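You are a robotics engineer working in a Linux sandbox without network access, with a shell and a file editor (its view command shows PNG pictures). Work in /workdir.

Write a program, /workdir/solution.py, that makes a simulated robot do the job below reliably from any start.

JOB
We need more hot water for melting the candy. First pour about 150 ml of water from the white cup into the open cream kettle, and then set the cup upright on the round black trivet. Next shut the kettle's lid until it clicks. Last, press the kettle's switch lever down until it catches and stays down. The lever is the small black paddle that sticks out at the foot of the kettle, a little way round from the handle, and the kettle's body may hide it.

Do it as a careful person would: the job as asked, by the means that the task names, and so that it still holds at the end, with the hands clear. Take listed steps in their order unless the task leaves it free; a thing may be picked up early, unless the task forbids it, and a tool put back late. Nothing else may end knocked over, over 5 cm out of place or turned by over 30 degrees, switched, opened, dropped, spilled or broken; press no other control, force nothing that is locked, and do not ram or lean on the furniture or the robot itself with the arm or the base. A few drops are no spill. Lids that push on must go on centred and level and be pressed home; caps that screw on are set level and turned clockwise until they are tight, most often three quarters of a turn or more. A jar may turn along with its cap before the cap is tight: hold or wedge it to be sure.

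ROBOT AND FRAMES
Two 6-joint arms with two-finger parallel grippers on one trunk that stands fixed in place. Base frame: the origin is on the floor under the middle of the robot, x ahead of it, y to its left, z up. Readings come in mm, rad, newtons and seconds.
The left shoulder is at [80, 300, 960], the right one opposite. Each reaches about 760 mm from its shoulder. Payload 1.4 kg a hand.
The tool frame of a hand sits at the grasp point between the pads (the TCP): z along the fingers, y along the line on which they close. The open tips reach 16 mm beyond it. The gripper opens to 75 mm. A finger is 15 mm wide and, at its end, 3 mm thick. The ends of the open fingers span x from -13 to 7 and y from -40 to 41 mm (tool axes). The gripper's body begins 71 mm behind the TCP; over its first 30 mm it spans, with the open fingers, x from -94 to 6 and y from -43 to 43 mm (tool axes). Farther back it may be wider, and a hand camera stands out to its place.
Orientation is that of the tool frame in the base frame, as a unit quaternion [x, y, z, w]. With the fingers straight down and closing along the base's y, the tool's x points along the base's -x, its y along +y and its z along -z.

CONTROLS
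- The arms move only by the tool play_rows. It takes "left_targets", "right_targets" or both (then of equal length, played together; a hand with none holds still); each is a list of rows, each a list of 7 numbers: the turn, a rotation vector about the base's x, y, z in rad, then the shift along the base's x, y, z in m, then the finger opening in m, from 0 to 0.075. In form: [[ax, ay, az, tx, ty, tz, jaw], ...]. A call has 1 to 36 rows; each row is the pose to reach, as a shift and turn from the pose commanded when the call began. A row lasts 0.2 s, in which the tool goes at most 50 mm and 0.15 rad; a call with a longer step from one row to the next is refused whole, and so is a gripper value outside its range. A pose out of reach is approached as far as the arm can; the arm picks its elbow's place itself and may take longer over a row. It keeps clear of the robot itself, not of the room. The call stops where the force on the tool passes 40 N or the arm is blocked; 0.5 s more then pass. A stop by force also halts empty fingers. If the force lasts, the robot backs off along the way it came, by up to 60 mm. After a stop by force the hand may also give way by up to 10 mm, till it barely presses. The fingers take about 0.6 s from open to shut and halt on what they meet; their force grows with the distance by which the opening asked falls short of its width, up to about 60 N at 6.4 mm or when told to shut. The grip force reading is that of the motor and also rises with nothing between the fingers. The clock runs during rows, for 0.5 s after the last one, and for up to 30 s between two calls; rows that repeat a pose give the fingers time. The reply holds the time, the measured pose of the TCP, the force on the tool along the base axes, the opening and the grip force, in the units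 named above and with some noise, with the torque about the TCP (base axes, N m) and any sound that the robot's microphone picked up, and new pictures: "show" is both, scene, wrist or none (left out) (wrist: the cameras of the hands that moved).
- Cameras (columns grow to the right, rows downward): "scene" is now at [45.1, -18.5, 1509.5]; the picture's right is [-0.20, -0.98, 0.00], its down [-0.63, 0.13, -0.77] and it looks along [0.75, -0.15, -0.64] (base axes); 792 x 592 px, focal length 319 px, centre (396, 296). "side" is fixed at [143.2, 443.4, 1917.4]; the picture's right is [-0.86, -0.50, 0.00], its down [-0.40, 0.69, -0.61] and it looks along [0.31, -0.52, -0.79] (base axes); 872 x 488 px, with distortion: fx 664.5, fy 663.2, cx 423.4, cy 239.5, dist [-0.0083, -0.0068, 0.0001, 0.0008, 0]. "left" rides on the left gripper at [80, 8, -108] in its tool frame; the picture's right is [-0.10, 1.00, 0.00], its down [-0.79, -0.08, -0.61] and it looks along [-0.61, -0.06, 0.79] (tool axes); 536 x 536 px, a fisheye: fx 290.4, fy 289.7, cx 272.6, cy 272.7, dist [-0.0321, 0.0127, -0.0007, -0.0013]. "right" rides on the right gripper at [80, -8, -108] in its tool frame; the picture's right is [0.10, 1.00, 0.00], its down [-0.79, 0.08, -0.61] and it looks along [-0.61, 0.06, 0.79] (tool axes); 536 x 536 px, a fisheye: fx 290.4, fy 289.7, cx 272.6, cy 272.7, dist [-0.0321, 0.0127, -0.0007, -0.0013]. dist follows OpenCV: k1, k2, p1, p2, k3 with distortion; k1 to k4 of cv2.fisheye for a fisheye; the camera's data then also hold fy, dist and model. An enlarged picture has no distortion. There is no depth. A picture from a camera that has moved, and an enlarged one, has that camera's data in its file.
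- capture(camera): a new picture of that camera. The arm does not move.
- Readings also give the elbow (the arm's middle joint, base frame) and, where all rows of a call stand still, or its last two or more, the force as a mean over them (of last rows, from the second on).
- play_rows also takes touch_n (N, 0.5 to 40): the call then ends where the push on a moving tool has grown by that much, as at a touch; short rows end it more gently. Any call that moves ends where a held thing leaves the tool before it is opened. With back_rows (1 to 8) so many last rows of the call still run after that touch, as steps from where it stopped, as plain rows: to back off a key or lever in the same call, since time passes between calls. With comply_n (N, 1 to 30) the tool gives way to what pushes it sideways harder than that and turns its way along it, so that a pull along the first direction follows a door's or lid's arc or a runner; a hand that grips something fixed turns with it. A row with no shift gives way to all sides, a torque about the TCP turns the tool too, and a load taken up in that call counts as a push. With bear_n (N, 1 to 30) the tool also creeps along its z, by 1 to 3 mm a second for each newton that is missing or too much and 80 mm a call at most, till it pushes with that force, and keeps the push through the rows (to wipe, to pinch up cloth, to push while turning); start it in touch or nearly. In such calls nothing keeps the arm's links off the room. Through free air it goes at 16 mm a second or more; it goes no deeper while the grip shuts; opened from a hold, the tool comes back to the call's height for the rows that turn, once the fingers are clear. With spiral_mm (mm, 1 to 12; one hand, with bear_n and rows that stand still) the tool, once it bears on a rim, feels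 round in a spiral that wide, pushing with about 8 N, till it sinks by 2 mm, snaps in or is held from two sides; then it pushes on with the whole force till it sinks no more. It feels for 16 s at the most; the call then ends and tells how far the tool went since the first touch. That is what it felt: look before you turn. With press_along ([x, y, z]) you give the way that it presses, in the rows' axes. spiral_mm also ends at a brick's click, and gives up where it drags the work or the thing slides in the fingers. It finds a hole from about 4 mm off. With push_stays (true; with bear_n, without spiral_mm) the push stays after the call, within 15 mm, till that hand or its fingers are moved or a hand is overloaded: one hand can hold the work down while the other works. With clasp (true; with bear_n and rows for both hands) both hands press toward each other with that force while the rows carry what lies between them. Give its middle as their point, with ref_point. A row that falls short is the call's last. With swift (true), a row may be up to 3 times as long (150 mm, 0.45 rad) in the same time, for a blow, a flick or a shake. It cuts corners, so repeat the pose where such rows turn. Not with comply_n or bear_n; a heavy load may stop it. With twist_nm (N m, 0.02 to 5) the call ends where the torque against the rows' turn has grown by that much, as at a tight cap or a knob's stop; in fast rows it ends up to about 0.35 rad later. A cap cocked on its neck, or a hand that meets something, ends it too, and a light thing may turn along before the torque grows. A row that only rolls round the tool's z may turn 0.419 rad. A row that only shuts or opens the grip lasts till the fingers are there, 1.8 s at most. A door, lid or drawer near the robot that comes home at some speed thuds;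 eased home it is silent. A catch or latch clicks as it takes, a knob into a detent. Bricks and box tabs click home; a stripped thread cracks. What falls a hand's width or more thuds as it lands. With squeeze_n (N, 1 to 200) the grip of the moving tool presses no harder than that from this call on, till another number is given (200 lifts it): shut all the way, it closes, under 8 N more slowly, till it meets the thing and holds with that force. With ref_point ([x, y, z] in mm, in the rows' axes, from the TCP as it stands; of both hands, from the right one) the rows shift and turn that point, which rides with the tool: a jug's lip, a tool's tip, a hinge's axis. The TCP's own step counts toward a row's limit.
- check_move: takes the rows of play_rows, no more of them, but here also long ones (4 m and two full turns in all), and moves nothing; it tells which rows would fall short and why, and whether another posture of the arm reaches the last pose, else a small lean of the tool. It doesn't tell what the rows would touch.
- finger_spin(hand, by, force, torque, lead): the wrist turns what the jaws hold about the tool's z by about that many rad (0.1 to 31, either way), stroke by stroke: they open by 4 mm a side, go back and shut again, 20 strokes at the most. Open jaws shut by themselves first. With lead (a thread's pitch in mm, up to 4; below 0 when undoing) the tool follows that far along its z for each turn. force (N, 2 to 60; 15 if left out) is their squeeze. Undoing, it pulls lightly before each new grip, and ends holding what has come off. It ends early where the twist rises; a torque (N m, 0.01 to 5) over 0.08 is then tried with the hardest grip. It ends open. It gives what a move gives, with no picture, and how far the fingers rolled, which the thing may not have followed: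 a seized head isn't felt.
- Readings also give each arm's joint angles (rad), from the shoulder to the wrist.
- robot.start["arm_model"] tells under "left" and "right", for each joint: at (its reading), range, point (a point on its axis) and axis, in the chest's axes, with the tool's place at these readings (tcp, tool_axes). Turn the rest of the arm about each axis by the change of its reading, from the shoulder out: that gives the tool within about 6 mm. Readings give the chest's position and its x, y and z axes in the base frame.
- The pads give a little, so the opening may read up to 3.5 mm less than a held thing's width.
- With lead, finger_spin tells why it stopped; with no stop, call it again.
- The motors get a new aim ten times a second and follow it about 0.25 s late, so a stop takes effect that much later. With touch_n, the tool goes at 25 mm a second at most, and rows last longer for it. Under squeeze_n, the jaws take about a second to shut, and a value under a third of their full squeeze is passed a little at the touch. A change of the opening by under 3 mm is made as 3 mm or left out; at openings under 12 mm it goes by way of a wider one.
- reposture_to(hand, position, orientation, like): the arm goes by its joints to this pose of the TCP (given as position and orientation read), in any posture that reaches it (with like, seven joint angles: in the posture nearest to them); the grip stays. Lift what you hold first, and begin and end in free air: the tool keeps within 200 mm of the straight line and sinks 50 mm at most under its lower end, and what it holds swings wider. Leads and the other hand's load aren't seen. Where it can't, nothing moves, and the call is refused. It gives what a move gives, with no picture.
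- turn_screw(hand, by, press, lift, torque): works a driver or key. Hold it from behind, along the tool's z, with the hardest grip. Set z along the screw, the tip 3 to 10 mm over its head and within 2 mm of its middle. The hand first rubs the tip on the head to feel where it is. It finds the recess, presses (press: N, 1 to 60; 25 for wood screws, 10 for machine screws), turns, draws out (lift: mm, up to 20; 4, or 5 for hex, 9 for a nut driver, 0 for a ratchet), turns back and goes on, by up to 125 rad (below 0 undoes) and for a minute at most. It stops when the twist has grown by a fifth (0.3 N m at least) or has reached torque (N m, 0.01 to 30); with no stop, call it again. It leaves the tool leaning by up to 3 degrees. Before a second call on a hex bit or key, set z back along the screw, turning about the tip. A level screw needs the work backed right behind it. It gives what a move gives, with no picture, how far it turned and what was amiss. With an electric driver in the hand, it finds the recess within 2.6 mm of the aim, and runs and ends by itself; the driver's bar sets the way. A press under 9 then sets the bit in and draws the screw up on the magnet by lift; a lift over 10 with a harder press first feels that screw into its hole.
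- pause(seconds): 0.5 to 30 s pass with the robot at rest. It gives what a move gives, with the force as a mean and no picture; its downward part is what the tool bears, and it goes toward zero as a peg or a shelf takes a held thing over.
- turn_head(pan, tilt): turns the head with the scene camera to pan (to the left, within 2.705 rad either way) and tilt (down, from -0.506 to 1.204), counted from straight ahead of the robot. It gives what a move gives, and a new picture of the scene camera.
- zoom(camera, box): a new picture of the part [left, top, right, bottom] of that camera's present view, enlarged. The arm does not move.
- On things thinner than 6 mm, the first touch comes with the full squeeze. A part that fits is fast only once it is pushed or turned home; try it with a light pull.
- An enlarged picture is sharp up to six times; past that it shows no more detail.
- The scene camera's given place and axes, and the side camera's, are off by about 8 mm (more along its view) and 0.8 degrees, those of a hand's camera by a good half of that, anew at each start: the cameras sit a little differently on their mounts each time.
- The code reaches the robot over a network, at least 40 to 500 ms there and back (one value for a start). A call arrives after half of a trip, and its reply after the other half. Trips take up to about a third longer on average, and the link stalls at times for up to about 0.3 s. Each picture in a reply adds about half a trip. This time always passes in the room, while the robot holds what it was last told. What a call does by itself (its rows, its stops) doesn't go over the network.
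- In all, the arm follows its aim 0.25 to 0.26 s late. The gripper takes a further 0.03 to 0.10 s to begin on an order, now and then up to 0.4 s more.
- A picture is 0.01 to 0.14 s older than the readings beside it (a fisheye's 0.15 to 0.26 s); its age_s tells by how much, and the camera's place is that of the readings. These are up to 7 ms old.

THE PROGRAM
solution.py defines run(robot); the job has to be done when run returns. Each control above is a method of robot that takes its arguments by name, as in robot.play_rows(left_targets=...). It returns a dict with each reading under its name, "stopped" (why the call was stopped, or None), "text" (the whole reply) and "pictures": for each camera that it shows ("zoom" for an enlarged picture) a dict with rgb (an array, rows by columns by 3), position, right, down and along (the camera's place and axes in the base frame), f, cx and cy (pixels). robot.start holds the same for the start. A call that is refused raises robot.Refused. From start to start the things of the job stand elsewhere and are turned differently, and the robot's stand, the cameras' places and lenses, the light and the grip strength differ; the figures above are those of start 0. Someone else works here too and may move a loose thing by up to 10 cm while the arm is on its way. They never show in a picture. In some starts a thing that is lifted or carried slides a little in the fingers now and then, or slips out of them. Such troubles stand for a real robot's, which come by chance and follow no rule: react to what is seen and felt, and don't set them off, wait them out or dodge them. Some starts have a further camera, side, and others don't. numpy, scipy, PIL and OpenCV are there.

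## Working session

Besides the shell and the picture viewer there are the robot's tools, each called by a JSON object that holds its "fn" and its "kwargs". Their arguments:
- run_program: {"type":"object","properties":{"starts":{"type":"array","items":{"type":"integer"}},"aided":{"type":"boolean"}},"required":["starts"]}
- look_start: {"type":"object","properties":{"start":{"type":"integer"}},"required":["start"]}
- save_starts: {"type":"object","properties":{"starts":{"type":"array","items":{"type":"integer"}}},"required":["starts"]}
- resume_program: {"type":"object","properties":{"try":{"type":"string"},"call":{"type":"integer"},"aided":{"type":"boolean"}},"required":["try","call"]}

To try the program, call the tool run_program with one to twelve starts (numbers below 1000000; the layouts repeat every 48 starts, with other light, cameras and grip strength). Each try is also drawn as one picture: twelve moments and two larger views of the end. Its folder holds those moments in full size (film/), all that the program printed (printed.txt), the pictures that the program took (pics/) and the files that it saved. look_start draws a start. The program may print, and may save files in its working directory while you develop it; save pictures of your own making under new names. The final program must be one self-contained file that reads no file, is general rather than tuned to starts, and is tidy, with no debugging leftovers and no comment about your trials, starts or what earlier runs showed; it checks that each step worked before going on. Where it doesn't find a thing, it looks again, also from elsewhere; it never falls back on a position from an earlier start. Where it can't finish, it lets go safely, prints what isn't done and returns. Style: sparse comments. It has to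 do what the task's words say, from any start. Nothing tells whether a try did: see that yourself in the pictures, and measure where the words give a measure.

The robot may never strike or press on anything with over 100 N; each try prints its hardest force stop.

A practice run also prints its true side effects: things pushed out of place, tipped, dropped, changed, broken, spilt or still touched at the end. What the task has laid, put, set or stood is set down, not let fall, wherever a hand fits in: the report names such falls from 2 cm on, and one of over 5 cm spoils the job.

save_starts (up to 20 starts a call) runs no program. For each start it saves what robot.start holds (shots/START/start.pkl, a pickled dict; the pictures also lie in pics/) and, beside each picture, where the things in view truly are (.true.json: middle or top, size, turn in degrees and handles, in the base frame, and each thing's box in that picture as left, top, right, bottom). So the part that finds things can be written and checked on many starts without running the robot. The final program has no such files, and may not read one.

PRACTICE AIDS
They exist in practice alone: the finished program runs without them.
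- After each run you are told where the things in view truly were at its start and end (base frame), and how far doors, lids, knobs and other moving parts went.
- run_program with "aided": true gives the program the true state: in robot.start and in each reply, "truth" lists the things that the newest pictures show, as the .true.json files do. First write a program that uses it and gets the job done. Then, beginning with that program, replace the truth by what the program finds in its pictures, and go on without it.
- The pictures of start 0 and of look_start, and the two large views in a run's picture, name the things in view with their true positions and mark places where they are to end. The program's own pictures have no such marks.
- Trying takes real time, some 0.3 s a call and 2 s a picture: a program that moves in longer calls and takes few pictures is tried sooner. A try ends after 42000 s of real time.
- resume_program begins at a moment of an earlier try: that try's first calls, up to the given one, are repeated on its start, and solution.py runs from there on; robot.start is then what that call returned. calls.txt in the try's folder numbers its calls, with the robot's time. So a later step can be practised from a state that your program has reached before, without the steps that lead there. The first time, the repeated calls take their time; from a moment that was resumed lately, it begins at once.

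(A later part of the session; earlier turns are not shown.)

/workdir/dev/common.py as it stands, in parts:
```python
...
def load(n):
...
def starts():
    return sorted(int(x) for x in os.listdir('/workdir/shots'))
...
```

```bash
cd /workdir; ls; ls dev runs; cat dev/lib0.py dev/kin.py dev/lib1.py dev/mk.sh
```

```text
dev
pics
runs
shots
solution.py
start0
v
dev:
common.py
e1.py
e2.py
e3.py
e4.py
e5.py
geo.py
kin.py
lib0.py
lib1.py
m.py
mk.sh
t1.py
t2.py
t3.py
t4.py
t5.py
vis0.py

runs:
003_start0
004_start0
005_start1
005_start10
005_start15
005_start2
005_start27
005_start3
005_start32
005_start8
006_start3
007_start15
008_start15
009_start15
010_start15
011_start15
012_start15
import numpy as np, cv2, pickle
from scipy.spatial.transform import Rotation as Rot
UP=np.array([0,0,1.])
def unit(v): 
    v=np.asarray(v,float); return v/np.linalg.norm(v,axis=-1,keepdims=True)
def rot(axis,deg): return Rot.from_rotvec(unit(axis)*np.radians(deg)).as_matrix()
def heading(deg): return np.array([np.cos(np.radians(deg)),np.sin(np.radians(deg)),0.])
def tool_axes(head,dip,roll=0):
    """fingers point along heading `head`, dipped by `dip`; camera beneath at roll 0"""
    R=np.array([[0,0,1],[0,1,0],[-1,0,0.]])
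    return rot(UP,head)@rot([0,1,0],dip)@R@rot(UP,roll)
def project(c,X):
    d=np.asarray(X,float)-c['position']
    x,y,z=d@c['right'],d@c['down'],d@c['along']
    if c.get('model')=='fisheye':
        r=np.hypot(x,y); th=np.arctan2(r,z); k=c['dist']
        td=th*(1+k[0]*th**2+k[1]*th**4+k[2]*th**6+k[3]*th**8)/np.maximum(r,1e-9)
        return np.stack([c['cx']+c['f']*x*td,c['cy']+c['fy']*y*td],-1)
    x,y=x/z,y/z
    if c.get('model')=='radial':
        k=c['dist'];r2=x*x+y*y;g=1+k[0]*r2+k[1]*r2*r2
        x,y=x*g+2*k[2]*x*y+k[3]*(r2+2*x*x),y*g+k[2]*(r2+2*y*y)+2*k[3]*x*y
    return np.stack([c['cx']+c['f']*x,c['cy']+c.get('fy',c['f'])*y],-1)
class Rig:
    def __init__(s,robot):
        s.robot=robot; s.state=dict(robot.start); s.cams=dict(robot.start['pictures']); s.jaw={h:s.state.get(h+'_opening',75) for h in('left','right')}; s.log=[]
    def note(s,r):
        s.state.update(r); s.cams.update({k:v for k,v in r.get('pictures',{}).items()})
        s.log.append({k:v for k,v in r.items() if k!='pictures'}); return r
    def pose(s,h): return np.array(s.state[h+'_position'],float),Rot.from_quat(s.state[h+'_orientation']).as_matrix()
    def go(s,h,poses,jaw=None,step=30,turn=0.1,hold=0,**kw):
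        if jaw is not None: s.jaw[h]=jaw
        p,R=s.pose(h); path=[]; a,A=p,R
        for b,B in poses:
            w=Rot.from_matrix(B@A.T).as_rotvec(); n=max(1,int(np.ceil(max(np.linalg.norm(b-a)/step,np.linalg.norm(w)/turn))))
            path+=[(a+(b-a)*k/n,Rot.from_rotvec(w*k/n).as_matrix()@A) for k in range(1,n+1)]; a,A=np.array(b,float),B
        path+=[path[-1]]*hold
        while path:
            part,path=path[:36],path[36:]
            rows=[[*Rot.from_matrix(B@R.T).as_rotvec(),*((b-p)/1000),s.jaw[h]/1000] for b,B in part]
            r=s.note(s.robot.play_rows(**{h+'_targets':np.array(rows).tolist()},**kw)); p,R=part[-1]
            if r['stopped']: print('stopped',r['stopped']); break
        return r
    def err(s,h,p,R):
        a,A=s.pose(h); return np.round(a-p,1),np.round(np.degrees(Rot.from_matrix(A@R.T).as_rotvec()),1)
    def zoom(s,cam,X,half):
        c=s.cams[cam]; u,v=project(c,X); H,W=c['rgb'].shape[:2]
        h=max(half*c['f']/((X-c['position'])@c['along']),H/12); w=h*W/H
        u=np.clip(u,w,W-w); v=np.clip(v,h,H-h)
        r=s.robot.zoom(camera=cam,box=[int(u-w),int(v-h),int(u+w),int(v+h)])
        s.log.append(dict({k:v for k,v in s.state.items() if k!='pictures'},zoom=cam,truth=r.get('truth')))
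        if r.get('truth'): s.truth={t['name']:t for t in r['truth']}
        return r['pictures']['zoom']
    def save(s): pickle.dump(s.log,open('log.pkl','wb'))
from lib0 import *
UPPER,FORE,WRIST=264.0,252.2,73.8
TOOL=np.array([43.6,0,166.3])
LO=np.array([-2.58,-1.536,0.035,-1.536,0.035,-2.059]); HI=np.array([3.02,2.059,3.054,1.536,3.107,2.059])
BEND=np.pi/2-np.arctan2(50.4,247.1)-(0.08343+1.52629)
SIDE={'left':1,'right':-1}
def ik(h,p,R):
    """vectorised; returns joints (...,6) and stretch"""
    s=SIDE[h]; p=np.asarray(p,float)
    W=p-R@TOOL-[60,300*s,960]
    a=np.arctan2(W[...,1],W[...,0]); ca,sa=np.cos(a),np.sin(a)
    z=R[...,2]; x=R[...,0]
    zr,zn,zu=z[...,0]*ca+z[...,1]*sa,-z[...,0]*sa+z[...,1]*ca,z[...,2]
    xr,xn,xu=x[...,0]*ca+x[...,1]*sa,-x[...,0]*sa+x[...,1]*ca,x[...,2]
    dip=np.arctan2(-zu,zr); sw=np.arcsin(np.clip(zn,-1,1))
    r=np.hypot(W[...,0],W[...,1])-20-WRIST*np.cos(dip); u=W[...,2]+WRIST*np.sin(dip)
    d=np.hypot(r,u)
    bend=np.arccos(np.clip((d*d-UPPER**2-FORE**2)/(2*UPPER*FORE),-1,1))
    q2=np.arctan2(r,u)-np.arctan2(FORE*np.sin(bend),UPPER+FORE*np.cos(bend))
    q3=bend-BEND; q4=dip+np.pi/2-q2-q3
    xf=xr*np.cos(dip)-xu*np.sin(dip); xd=-xr*np.sin(dip)-xu*np.cos(dip)
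    roll=np.arctan2(xn*np.cos(sw)-xf*np.sin(sw),xd)
    return np.stack([-s*a,q2,q3,q4,np.pi/2+s*sw,-s*roll],-1),d
def fk(h,q):
    s=SIDE[h]; q=np.asarray(q,float); a=-s*q[...,0]
    e=np.stack([np.cos(a),np.sin(a),0*a],-1)
    f=lambda t:e*np.sin(t)[...,None]+UP*np.cos(t)[...,None]
    S=np.array([60,300*s,960])+20*e
    E=S+UPPER*f(q[...,1]); J=E+FORE*f(q[...,1]+q[...,2]+BEND); t=q[...,1]+q[...,2]+q[...,3]; W=J+WRIST*f(t)
    R=(Rot.from_euler('ZYZ',np.stack([a,t-np.pi/2,s*(q[...,4]-np.pi/2)],-1))*Rot.from_euler('YZ',np.stack([0*a+np.pi/2,-s*q[...,5]],-1))).as_matrix()
    return W+R@TOOL,R,(S,E,J,W)
def joints(g,h): return np.delete(g.state[h+'_joint angles'],2)
def jmove(g,h,targets,**kw):
    q=ik(h,*g.pose(h))[0]; poses=[]
    for p,R in targets:
        q1,d=ik(h,p,R); assert d<514 and (q1>LO).all() and (q1<HI).all(),(q1,d)
        n=int(np.ceil(abs(q1-q).max()/0.07))+1
        for k in range(1,n+1): poses.append(fk(h,q+(q1-q)*k/n)[:2])
        q=q1
    return g.go(h,poses,step=45,turn=.14,**kw)
def settle(g,h,p,R,n=2,**kw):
    for k in range(n): r=g.go(h,[(p,R)],hold=1,**kw)
    return r
def say(g,h,tag):
    r=g.state; p,R=g.pose(h)
    ex=[l for l in r['text'].split('\n') if not l.startswith(('left_','right_','chest','clock','head')) and 'allow a turn' not in l]
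    print(tag,p,'z',np.round(R[:,2],2),'F',r[h+'_ft_force'],'open',r[h+'_opening'],r[h+'_grasp_force'],*ex)
def tcup(g):
    t=g.truth.get('white cup'); print('   cup',t and (t['centre'],t['tilt'],t['foot_top_z']))
def pinch(c,head,al,L,s=1):
    R=tool_axes(head,al); f=heading(head); a=np.radians(al)
    chord=L*np.cos(a)+9*np.sin(a); r=(np.sqrt(39.8**2-chord**2/4)+43.5)/2
    cross=np.array([c[0],c[1],1005.])+heading(head-90*s)*r-f*chord/2
    return cross-R@[7,0,12-L],R
#!/bin/bash
cd /workdir; cat dev/lib0.py dev/kin.py dev/lib1.py dev/$1 | grep -v '^from lib0' > solution.py
```

```bash
cd /workdir; cat dev/common.py dev/geo.py dev/t3.py dev/vis0.py dev/t1.py dev/m.py; ls dev/e*.py
```

```text
import pickle, json, glob, os, numpy as np
def load(n):
    s=pickle.load(open(f'/workdir/shots/{n}/start.pkl','rb'))
    T={}
    for f in sorted(glob.glob(f'/workdir/shots/{n}/pics/*.true.json')):
        cam=os.path.basename(f).split('_')[1].split('.')[0]
        for t in json.load(open(f))['things']:
            d=T.setdefault(t['name'],dict(t,boxes={}))
            if 'box' in t: d['boxes'][cam]=t['box']
    return s,T
def starts():
    return sorted(int(x) for x in os.listdir('/workdir/shots'))
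import cv2
def pic(f):
    c=json.load(open(f.replace('.png','.json')))
    c={k:(np.array(v) if isinstance(v,list) else v) for k,v in c.items()}
    c['rgb']=cv2.imread(f)[...,::-1].copy(); return c
from kin import *
import itertools
def hand_balls(h):
    s=SIDE[h]
    B=[(2,0,8,7),(-3,0,-8,11),(-8,0,-25,16),(-24,0,-35,16)]
    B+=[(x,y,-55,17) for x in(-8,-35) for y in(-13,13)]
    B+=[(x,y,-84,20) for x in(-12,-44,-76) for y in(-34,0,34)]
    B+=[(-44,0,z,31) for z in(-120,-145,-168)]+[(-80,0,-116,22)]
    B+=[(86,8*s,-117,21),(55,6*s,-122,9),(30,4*s,-126,9),(5,0,-130,9)]
    return np.array(B,float)
def seg(P,a,b):
    a,b=np.array(a,float),np.array(b,float); t=np.clip((P-a)@(b-a)/((b-a)@(b-a)),0,1); return np.linalg.norm(P-a-t[...,None]*(b-a),axis=-1)
def kettle_dist(P,K,yaw,lid=82):
    Q=(P-[K[0],K[1],910])@rot(UP,yaw); r=np.hypot(Q[...,0],Q[...,1]); z=Q[...,2]
    def box(a,b): return np.hypot(np.maximum(a,0),np.maximum(b,0))+np.minimum(np.maximum(a,b),0)
    d=box(r-np.interp(z,[25,212],[78,60]),z-213)
    d=np.minimum(d,box(r-90,z-23)); d=np.minimum(d,seg(Q,[-55,0,195],[-68,0,203])-11)
    H=[[60,0,195],[110,0,195],[129,0,175],[129,0,80],[115,0,62],[75,0,62]]
    for a,b in zip(H,H[1:]): d=np.minimum(d,seg(Q,a,b)-12)
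    L=(Q-[61.7,0,215])@rot([0,1,0],lid)
    d=np.minimum(d,box(np.maximum(np.hypot(L[...,0]+61.7,L[...,1])-60,-108-L[...,0]),abs(L[...,2]-1)-6))
    return np.minimum(d,np.linalg.norm(L-[-74,0,19],axis=-1)-12)
def grip(alpha,s):
    """tool pose in the cup frame (origin rim centre, pinch on +x)"""
    R=tool_axes(90*s,alpha); return np.array([41,0,-14.])+R[:,2]*0,R
def cup_pose(K,phi,theta,beta):
    f=heading(phi); C=rot(np.cross(UP,f),theta)@rot(UP,phi-beta)
    back=np.interp(theta,[35,46,75],[35,28,18]); edge=62+18*np.exp(-((phi-110+180)%360-180)**2/800)
    lip=np.array([K[0],K[1],1122+min(16+(edge-back)/np.tan(np.radians(theta)),70)])-f*back
    return lip-C@heading(beta)*42,C
from geo import *
def cup_pose(K,phi,theta,beta):
    f=heading(phi); C=rot(np.cross(UP,f),theta)@rot(UP,phi-beta)
    back=np.interp(theta,[35,46,75],[42,38,34]); edge=62+18*np.exp(-((phi-110+180)%360-180)**2/800)
    lip=np.array([K[0],K[1],1122+min(14+(edge-back)/np.tan(np.radians(theta)),70)])-f*back
    return lip-C@heading(beta)*42,C
Ks=[(561,50),(561,150),(611,0),(611,100),(611,150),(611,200),(661,50)]
ths=[42,55,66,75]; phis=np.arange(0,360,10); betas=np.arange(40,321,10)
for K in Ks:
  cp=[[[cup_pose(K,ph,th,b) for th in ths] for b in betas] for ph in phis]
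  O=np.array([[[x[0] for x in a] for a in b] for b in cp]); C=np.array([[[x[1] for x in a] for a in b] for b in cp])
  rim=np.array([heading(a)*r+[0,0,z] for a in range(0,360,20) for z,r in((0,44),(-45,44),(-90,36))])
  cd=kettle_dist(O[...,None,:]+np.einsum('...ij,nj->...ni',C,rim),K,110).min(-1)
  for h in('right','left'):
    B=hand_balls(h)
    for al in(20,35):
      S=[]
      for s in(1,-1):
        g,G=grip(al,s); g[2]=-4 if al<30 else -9; p=O+C@g; R=C@G; q,d=ik(h,p,R)
        jm=np.minimum(q-LO,HI-q)[...,[0,1,3,4,5]].min(-1)
        cl=(kettle_dist(p[...,None,:]+np.einsum('...ij,nj->...ni',R,B[:,:3]),K,110)-B[:,3]).min(-1)
        S.append(np.where((jm>.08)&(cl>8)&(cd>3),d,999))
      line=''
      sc=min(S,key=lambda x:x.min((0,1)).max()); s=1 if sc is S[0] else -1
      for t,th in enumerate(ths):
        i=np.unravel_index(sc[...,t].argmin(),sc.shape[:2]); line+=' | d%.0f ph%d b%d'%(sc[i][t],phis[i[0]],betas[i[1]])
      print(K,h[0],al,'%+d'%s,line)
from common import *; from lib0 import *
from scipy.optimize import least_squares
from scipy import ndimage as ndi
def sample(img,uv):
    sh=uv.shape[:-1]; m=uv.reshape(-1,2)
    if img.ndim==2: return ndi.map_coordinates(img,[m[:,1]-.5,m[:,0]-.5],order=1,mode='nearest').reshape(sh)
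    return np.stack([sample(img[...,i],uv) for i in range(3)],-1)
def ring(c,r,n=90,R=np.eye(3),a=None):
    a=np.linspace(0,2*np.pi,n,endpoint=False) if a is None else a
    return np.asarray(c)+r*(np.cos(a)[:,None]*R[:,0]+np.sin(a)[:,None]*R[:,1])
def loggray(c,s=1.0): return cv2.GaussianBlur(np.log(c['rgb'].astype(np.float32).mean(2)+10),(0,0),s)
def edges(img,uv,nrm,reach,sign):
    t=np.arange(-reach,reach+.01,.5)
    v=sample(img,uv[:,None]+nrm[:,None]*t[None,:,None]); g=np.gradient(v,axis=1)*2
    g=g*sign if sign else abs(g)
    i=np.clip(np.argmax(g*np.exp(-.5*(t/reach)**2),1),1,len(t)-2); k=np.arange(len(uv))
    a,b,c=g[k,i-1],g[k,i],g[k,i+1]; d=np.clip(.5*(a-c)/np.minimum(a-2*b+c,-1e-9),-1,1)
    return uv+nrm*(t[i]+d*.5)[:,None],b
def normals(uv,ctr):
    t=np.gradient(uv,axis=0); n=unit(np.stack([t[:,1],-t[:,0]],1))
    return n*np.sign(((uv-ctr)*n).sum())
def fit(c,img,f,x,reaches,sign):
    for reach in reaches:
        P,C=f(x); uv=project(c,P); n=normals(uv,project(c,C)); e,w=edges(img,uv,n,reach,sign)
        s=least_squares(lambda x:((project(c,f(x)[0])-e)*n).sum(1),x,loss='cauchy',f_scale=max(.5,reach/5)); x=s.x
    return x,np.median(abs(s.fun))
from vis0 import *
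np.set_printoptions(precision=2,suppress=True,linewidth=170)
rows=[];res={}
for n in [1,2,3,8,10,15,27,32]:
  s,T=load(n); C=np.array(T['white cup']['centre']); C[2]=1005
  for k in (1,2):
    c=pic(f'/workdir/runs/005_start{n}/pics/00{k}_zoom.png'); im=loggray(c,1.2)
    g=np.mgrid[-40:41,-40:41].reshape(2,-1).T; O=C+np.c_[g,0*g[:,0]]
    d=sample(im,project(c,O[:,None]+ring([0,0,0],40,48)))-sample(im,project(c,O[:,None]+ring([0,0,0],36,48)))
    o=O[np.argmax(np.minimum(d,.12).mean(1))]
    x,e=fit(c,im,lambda x:(ring([x[0],x[1],1005],x[2]),[x[0],x[1],1005]),[o[0],o[1],38],[6,4,3],1)
    o=np.array([x[0],x[1],1005]); v=o-c['position']; az=np.arctan2(v[1],v[0])
    def wl(y):
        a=az+np.linspace(-1,1,40)*0.85
        return ring(o-[0,0,y[0]],x[2]+0.5,a=a),o-[0,0,y[0]]
    y,e2=fit(c,im,wl,[33.],[25,10,4],1)
    print(n,k,x[:2]-C[:2],'r %.2f'%x[2],'res %.2f'%e,'water',y,'%.2f'%e2,'elev %.0f'%np.degrees(np.arctan2(-v[2],np.hypot(*v[:2]))))
    res[n,k]=(c,o,x[2])
    # polar view of the rim
    rr=np.arange(30,50,.25); pol=sample(c['rgb'].astype(np.float32),project(c,np.stack([ring(o,r*x[2]/38,a=az+np.linspace(-np.pi,np.pi,720)) for r in rr])))
    pol[::20,::6]=(255,0,0)
    rows.append(pol)
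pickle.dump(res,open('/workdir/v/cups.pkl','wb'))
cv2.imwrite('/workdir/v/a.png',np.hstack([np.vstack(rows[::2]),np.vstack(rows[1::2])])[...,::-1])
#!/usr/bin/env python3
import sys,cv2,numpy as np
# usage: m.py out cols width files...
out,cols,w=sys.argv[1],int(sys.argv[2]),int(sys.argv[3])
ims=[]
for f in sys.argv[4:]:
    im=cv2.imread(f); im=cv2.resize(im,(w,int(im.shape[0]*w/im.shape[1])),interpolation=cv2.INTER_AREA if w<im.shape[1] else cv2.INTER_CUBIC)
    cv2.putText(im,'/'.join(f.split('/')[-3:])[-42:],(4,14),0,0.45,(0,255,255),1); ims.append(im)
h=max(i.shape[0] for i in ims)
ims=[np.vstack([i,np.zeros((h-i.shape[0],w,3),np.uint8)]) for i in ims]
while len(ims)%cols: ims.append(np.zeros_like(ims[0]))
cv2.imwrite(out,np.vstack([np.hstack(ims[i:i+cols]) for i in range(0,len(ims),cols)]))
dev/e1.py
dev/e2.py
dev/e3.py
dev/e4.py
dev/e5.py
```

View /workdir/start0/pics/000_scene.png

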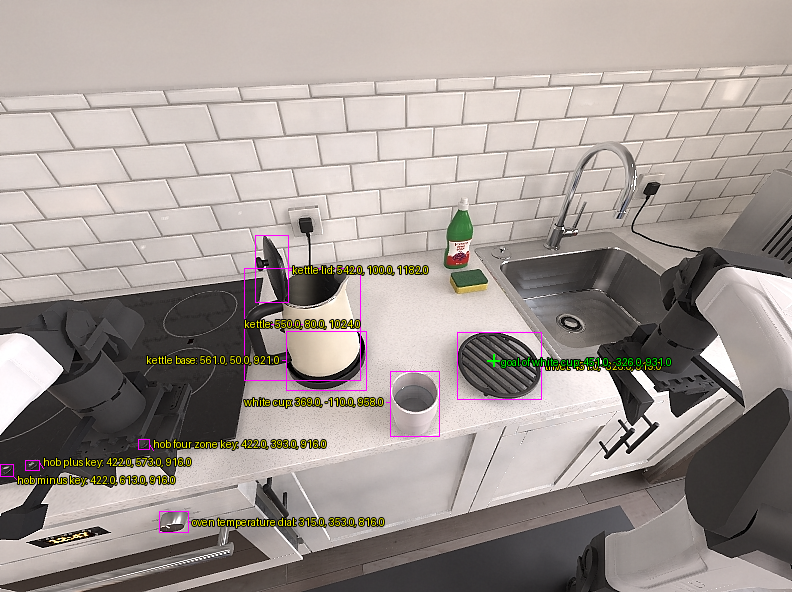

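```bash
cd /workdir; cat dev/e4.py; echo ------; cat dev/e5.py; cat dev/t5.py; python3 -c "
import sys; sys.path.insert(0,'dev')
from common import *
s,T=load(0)
for k in ('white cup','kettle','kettle lid','kettle base'): print(T[k])
print([k for k in T])
for n in starts():
    s,T=load(n); print(n,T['kettle base']['centre'][:2],T['white cup']['centre'][:2],T['white cup'].get('size'),T['trivet']['centre'][:2],s['right_position'],s['left_position'])
"
```

```text
def run(robot):
    g=Rig(robot); h='right'; D=[]; rng=np.random.default_rng(1)
    g.truth={t['name']:t for t in robot.start['truth']}
    cmd=list(g.pose(h)); play=robot.play_rows; tag=['free']
    class Spy:
        def __getattr__(s,k): return getattr(robot,k)
        def play_rows(s,**kw):
            r=play(**kw); row=np.array(kw[h+'_targets'][-1])
            cmd[0]=cmd[0]+row[3:6]*1000; cmd[1]=Rot.from_rotvec(row[:3]).as_matrix()@cmd[1]
            if r['stopped'] or 'out of reach' in r['text']: print('!!',r['stopped'],len(D))
            D.append((tag[0],cmd[0].copy(),cmd[1].copy(),{k:v for k,v in r.items() if k!='pictures'})); return r
    g.robot=Spy()
    def wander(p,R,n):
        off=cmd[0]-g.pose(h)[0],cmd[1]@g.pose(h)[1].T
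        for k in range(n):
            b=p+rng.uniform(-1,1,3)*[30,50,25]; B=Rot.from_rotvec(rng.uniform(-1,1,3)*[.2,.2,.3]).as_matrix()@R
            d=b+off[0]-cmd[0]; w=Rot.from_matrix(off[1]@B@cmd[1].T).as_rotvec()
            for j in range(4):
                g.note(g.robot.play_rows(right_targets=[[*(w*i/12),*(d*i/12000),g.jaw[h]/1000] for i in(1,2,3)]))
            if tag[0]=='load':
                a,A=g.pose(h); r=g.state; t={t['name']:t for t in r['truth']}['white cup']
                print(r['clock'],r['right_opening'],t['centre'][2],t['tilt'],np.round((np.array(t['centre'])-a)@A))
                if r['right_opening']<1: break
    c=np.array(g.truth['white cup']['centre']); p,R=pinch(c,25,28,38)
    jmove(g,h,[(np.array([270,-300,1000.]),tool_axes(0,70)),(p+UP*90,R)],jaw=30)
    wander(p+[0,-60,90],R,10)
    settle(g,h,p+UP*40,R,n=2); settle(g,h,p+R[:,1]*4,R,step=8); g.go(h,[(p,R)],jaw=0,hold=4); tag[0]='x'
    q=p+[0,-50,60]
    g.go(h,[(p+UP*90,R)],step=6); settle(g,h,q,R,step=6); tag[0]='load'
    wander(q,R,20)
    pickle.dump(D,open('D.pkl','wb'))
------
def pinch(c,head,al,L,s=1):
    R=tool_axes(head,al); f=heading(head); a=np.radians(al)
    chord=L*np.cos(a)+9*np.sin(a); r=(np.sqrt(39.8**2-chord**2/4)+43.5)/2
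    cross=np.array([c[0],c[1],1005.])+heading(head-90*s)*r-f*chord/2
    return cross-R@[7,0,12-L],R
def run(robot):
    g=Rig(robot); h='right'
    g.truth={t['name']:t for t in robot.start['truth']}
    def look(cam='scene'): 
        a,A=g.pose(h); g.zoom(cam,a+A[:,1]*30-UP*15,90)
        t=g.truth.get('white cup'); print('     cup',t['centre'],t['tilt'],'in tool',np.round((np.array(t['centre'])-a)@A))
    for al,L in((45,40),(35,38),(25,34)):
        c=np.array(g.truth['white cup']['centre']); p,R=pinch(c,25,al,L)
        jmove(g,h,([(np.array([270,-300,1000.]),tool_axes(0,70))] if al==45 else [])+[(p+UP*50,R)],jaw=30); settle(g,h,p+UP*40,R,n=1)
        sh=R[:,1]*4
        settle(g,h,p+sh,R,step=8); say(g,h,'down'); look()
        g.go(h,[(p,R)],jaw=0,hold=4); say(g,h,'shut'); look(); robot.capture(camera='right')
        g.go(h,[(p+UP*35,rot(R[:,1],-4)@R)],step=4,hold=1); say(g,h,'lift'); look(); look('side')
        o=[]
        for k in range(10): r=g.note(robot.pause(seconds=3)); o.append(r['right_opening'])
        print(o); look()
        g.go(h,[(p+UP*40,rot(np.cross(UP,heading(180)),25)@R)],step=8,turn=.04,hold=1); say(g,h,'tilt'); look()
        g.go(h,[(p+UP*20,R)],step=8,turn=.04,hold=1); say(g,h,'back'); look()
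        g.go(h,[(p-UP*25,rot(R[:,1],4)@R)],step=4,hold=1); say(g,h,'set'); look()
        g.go(h,[g.pose(h)],jaw=25,hold=3); g.go(h,[(p+UP*60,R)],step=8); look()
    g.save()
from kin import *
import sys
np.set_printoptions(precision=1,suppress=True,linewidth=170)
D=pickle.load(open(f'/workdir/runs/{sys.argv[1]}/D.pkl','rb'))
qp=None
for i,(tag,p,R,r) in enumerate(D):
    qc=ik('right',p,R)[0]; qm=np.delete(r['right_joint angles'],2)
    t={t['name']:t for t in r['truth']}['white cup']
    if qp is not None and int(sys.argv[2])<=i<int(sys.argv[3]): print(i,tag,r['clock'],'dq',((qc-qp)*1000).astype(int),'err',((qm-qc)*1000).astype(int),np.array(r['right_position'])-p,r['right_opening'],t['centre'][2])
    qp=qc
{'name': 'white cup', 'centre': [369.0, -110.0, 958.0], 'size': [88.0, 86.0, 95.0], 'yaw': -11.0, 'tilt': 0, 'foot_top_z': [910.0, 1005.0], 'box': [-45, 274, 32, 369], 'boxes': {'left': [-45, 274, 32, 369], 'right': [484, 289, 568, 389], 'scene': [390, 371, 439, 436], 'side': [455, 265, 509, 334]}}
{'name': 'kettle', 'centre': [550.0, 80.0, 1024.0], 'size': [219.0, 156.0, 196.0], 'yaw': 110.0, 'tilt': 0, 'foot_top_z': [926.0, 1122.0], 'handles': [[518.0, 168.0, 1039.0]], 'box': [27, 338, 194, 518], 'boxes': {'left': [27, 338, 194, 518], 'right': [446, 340, 589, 501], 'scene': [244, 268, 360, 380], 'side': [282, 225, 383, 392]}}
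{'name': 'kettle lid', 'centre': [542.0, 100.0, 1182.0], 'handles': [[535.0, 120.0, 1202.0]], 'moves': 'turns', 'axis': [-0.94, -0.34, 0.0], 'pivot': [540.0, 108.0, 1125.0], 'now': 82.0, 'shut_open': [0.0, 82.0], 'box': [32, 462, 185, 585], 'boxes': {'left': [32, 462, 185, 585], 'right': [544, 443, 562, 475], 'scene': [255, 235, 288, 302], 'side': [260, 246, 346, 306]}}
{'name': 'kettle base', 'centre': [561.0, 50.0, 921.0], 'size': [179.0, 179.0, 23.0], 'yaw': -71.0, 'tilt': 0, 'foot_top_z': [910.0, 933.0], 'box': [78, 331, 115, 375], 'boxes': {'left': [78, 331, 115, 375], 'right': [469, 356, 512, 405], 'scene': [286, 331, 366, 390], 'side': [282, 299, 389, 386]}}
['white cup', 'kettle', 'trivet', 'kettle lid', 'kettle switch', 'hob four zone key', 'hob three zone key', 'oven temperature dial', 'hob two zone key', 'hob one zone key', 'hob plus key', 'hob minus key', 'kettle base', 'hob power key', 'oven mode dial']
0 [561.0, 50.0] [369.0, -110.0] [88.0, 86.0, 95.0] [451.0, -326.0] [236.2, -462.0, 1034.2] [305.9, 300.1, 1033.2]
1 [561.0, 150.0] [540.0, -43.0] [88.0, 86.0, 95.0] [426.0, -246.0] [236.1, -462.5, 1034.4] [305.9, 301.7, 1033.5]
2 [561.0, 150.0] [529.0, -54.0] [88.0, 86.0, 95.0] [514.0, -225.0] [236.7, -462.9, 1034.5] [305.2, 297.8, 1032.9]
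3 [561.0, 50.0] [399.0, -149.0] [88.0, 86.0, 95.0] [542.0, -342.0] [236.6, -463.3, 1034.4] [305.3, 302.1, 1033.0]
4 [611.0, 100.0] [425.0, -117.0] [88.0, 86.0, 95.0] [622.0, -289.0] [307.4, -297.4, 884.4] [302.1, 298.0, 895.3]
5 [561.0, 50.0] [403.0, -141.0] [88.0, 86.0, 95.0] [460.0, -335.0] [236.1, -463.3, 1034.9] [305.3, 301.2, 1033.3]
6 [561.0, 150.0] [455.0, -34.0] [88.0, 86.0, 95.0] [522.0, -259.0] [237.4, -464.2, 1034.8] [306.3, 300.8, 1033.2]
7 [561.0, 50.0] [391.0, -144.0] [88.0, 86.0, 95.0] [576.0, -228.0] [235.5, -461.5, 1033.8] [306.0, 301.6, 1033.5]
8 [611.0, 0.0] [417.0, -119.0] [88.0, 86.0, 95.0] [566.0, -309.0] [306.6, -300.5, 884.0] [302.4, 300.3, 886.4]
9 [561.0, 50.0] [379.0, -131.0] [88.0, 86.0, 95.0] [550.0, -307.0] [237.0, -463.0, 1034.3] [306.0, 298.2, 1032.9]
10 [611.0, 200.0] [423.0, 59.0] [88.0, 86.0, 95.0] [464.0, -171.0] [305.7, -300.0, 884.1] [302.1, 302.4, 887.0]
11 [611.0, 0.0] [418.0, -78.0] [88.0, 86.0, 95.0] [615.0, -278.0] [306.4, -301.5, 884.1] [306.7, 301.5, 885.5]
12 [611.0, 150.0] [464.0, -89.0] [88.0, 86.0, 95.0] [478.0, -256.0] [305.8, -300.6, 884.4] [302.3, 299.9, 890.0]
13 [611.0, 100.0] [460.0, -90.0] [88.0, 86.0, 95.0] [481.0, -300.0] [307.0, -299.2, 884.3] [305.2, 302.3, 884.8]
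14 [611.0, 0.0] [422.0, -158.0] [88.0, 86.0, 95.0] [502.0, -348.0] [305.7, -302.5, 884.1] [305.2, 298.0, 884.5]
15 [611.0, 150.0] [427.0, -19.0] [88.0, 86.0, 95.0] [472.0, -222.0] [305.6, -302.9, 884.2] [305.9, 302.7, 884.3]
16 [561.0, 100.0] [457.0, -129.0] [88.0, 86.0, 95.0] [537.0, -326.0] [237.0, -462.0, 1033.8] [306.3, 297.8, 1032.9]
17 [561.0, 150.0] [455.0, -39.0] [88.0, 86.0, 95.0] [480.0, -237.0] [236.8, -463.6, 1034.6] [305.3, 299.7, 1033.1]
18 [561.0, 150.0] [428.0, -72.0] [88.0, 86.0, 95.0] [546.0, -268.0] [243.5, -468.1, 1034.7] [303.5, 297.8, 1033.6]
19 [611.0, 100.0] [460.0, -90.0] [88.0, 86.0, 95.0] [516.0, -297.0] [306.3, -299.4, 884.2] [305.4, 297.7, 884.6]
20 [561.0, 50.0] [403.0, -148.0] [88.0, 86.0, 95.0] [448.0, -308.0] [236.2, -463.2, 1034.6] [305.1, 301.5, 1033.0]
21 [561.0, 50.0] [450.0, -156.0] [88.0, 86.0, 95.0] [469.0, -333.0] [236.5, -463.8, 1034.7] [308.6, 297.4, 1032.6]
22 [611.0, 100.0] [415.0, -125.0] [88.0, 86.0, 95.0] [601.0, -281.0] [306.1, -298.7, 884.2] [305.2, 297.8, 887.5]
23 [611.0, 100.0] [430.0, -185.0] [88.0, 86.0, 95.0] [626.0, -220.0] [307.8, -297.0, 884.6] [304.7, 298.3, 884.8]
24 [611.0, 0.0] [420.0, -120.0] [88.0, 86.0, 95.0] [618.0, -301.0] [306.5, -302.5, 884.0] [305.3, 296.9, 884.4]
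25 [561.0, 100.0] [425.0, -108.0] [88.0, 86.0, 95.0] [528.0, -312.0] [236.2, -463.0, 1034.4] [306.1, 302.4, 1033.4]
26 [561.0, 100.0] [479.0, -89.0] [88.0, 86.0, 95.0] [429.0, -276.0] [236.7, -463.3, 1034.7] [305.7, 297.9, 1033.0]
27 [661.0, 50.0] [462.0, -26.0] [88.0, 86.0, 95.0] [614.0, -344.0] [305.4, -302.4, 883.9] [305.7, 300.2, 884.3]
28 [561.0, 50.0] [383.0, -187.0] [88.0, 86.0, 95.0] [589.0, -284.0] [236.6, -462.4, 1034.4] [306.2, 298.8, 1033.6]
29 [611.0, 150.0] [441.0, -54.0] [88.0, 86.0, 95.0] [631.0, -238.0] [306.1, -299.5, 884.2] [306.3, 302.6, 884.7]
30 [611.0, 100.0] [433.0, -67.0] [88.0, 86.0, 95.0] [556.0, -295.0] [306.0, -299.6, 884.3] [306.3, 302.2, 884.4]
31 [611.0, 100.0] [429.0, 27.0] [88.0, 86.0, 95.0] [450.0, -282.0] [293.2, -377.9, 885.5] [305.4, 299.8, 886.1]
32 [611.0, 100.0] [584.0, -101.0] [88.0, 86.0, 95.0] [584.0, -307.0] [305.9, -301.2, 884.4] [306.9, 297.8, 884.2]Traceback (most recent call last):
  File "<string>", line 8, in <module>
    s,T=load(n); print(n,T['kettle base']['centre'][:2],T['white cup']['centre'][:2],T['white cup'].get('size'),T['trivet']['centre'][:2],s['right_position'],s['left_position'])
                         ~^^^^^^^^^^^^^^^
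KeyError: 'kettle base'
```

```bash
cd /workdir; sed -i 's/pinch(c,25,28,38)/pinch(c,25,35,38)/; s/wander(p+\[0,-60,90\],R,10)/wander(p+[0,-60,90],R,3)/; s/q=p+\[0,-50,60\]/q=p+[0,-70,70]/; s/wander(q,R,20)/wander(q,R,16)/' dev/e4.py; dev/mk.sh e4.py; tail -12 solution.py
```

```text
            if tag[0]=='load':
                a,A=g.pose(h); r=g.state; t={t['name']:t for t in r['truth']}['white cup']
                print(r['clock'],r['right_opening'],t['centre'][2],t['tilt'],np.round((np.array(t['centre'])-a)@A))
                if r['right_opening']<1: break
    c=np.array(g.truth['white cup']['centre']); p,R=pinch(c,25,35,38)
    jmove(g,h,[(np.array([270,-300,1000.]),tool_axes(0,70)),(p+UP*90,R)],jaw=30)
    wander(p+[0,-60,90],R,3)
    settle(g,h,p+UP*40,R,n=2); settle(g,h,p+R[:,1]*4,R,step=8); g.go(h,[(p,R)],jaw=0,hold=4); tag[0]='x'
    q=p+[0,-70,70]
    g.go(h,[(p+UP*90,R)],step=6); settle(g,h,q,R,step=6); tag[0]='load'
    wander(q,R,16)
    pickle.dump(D,open('D.pkl','wb'))
```

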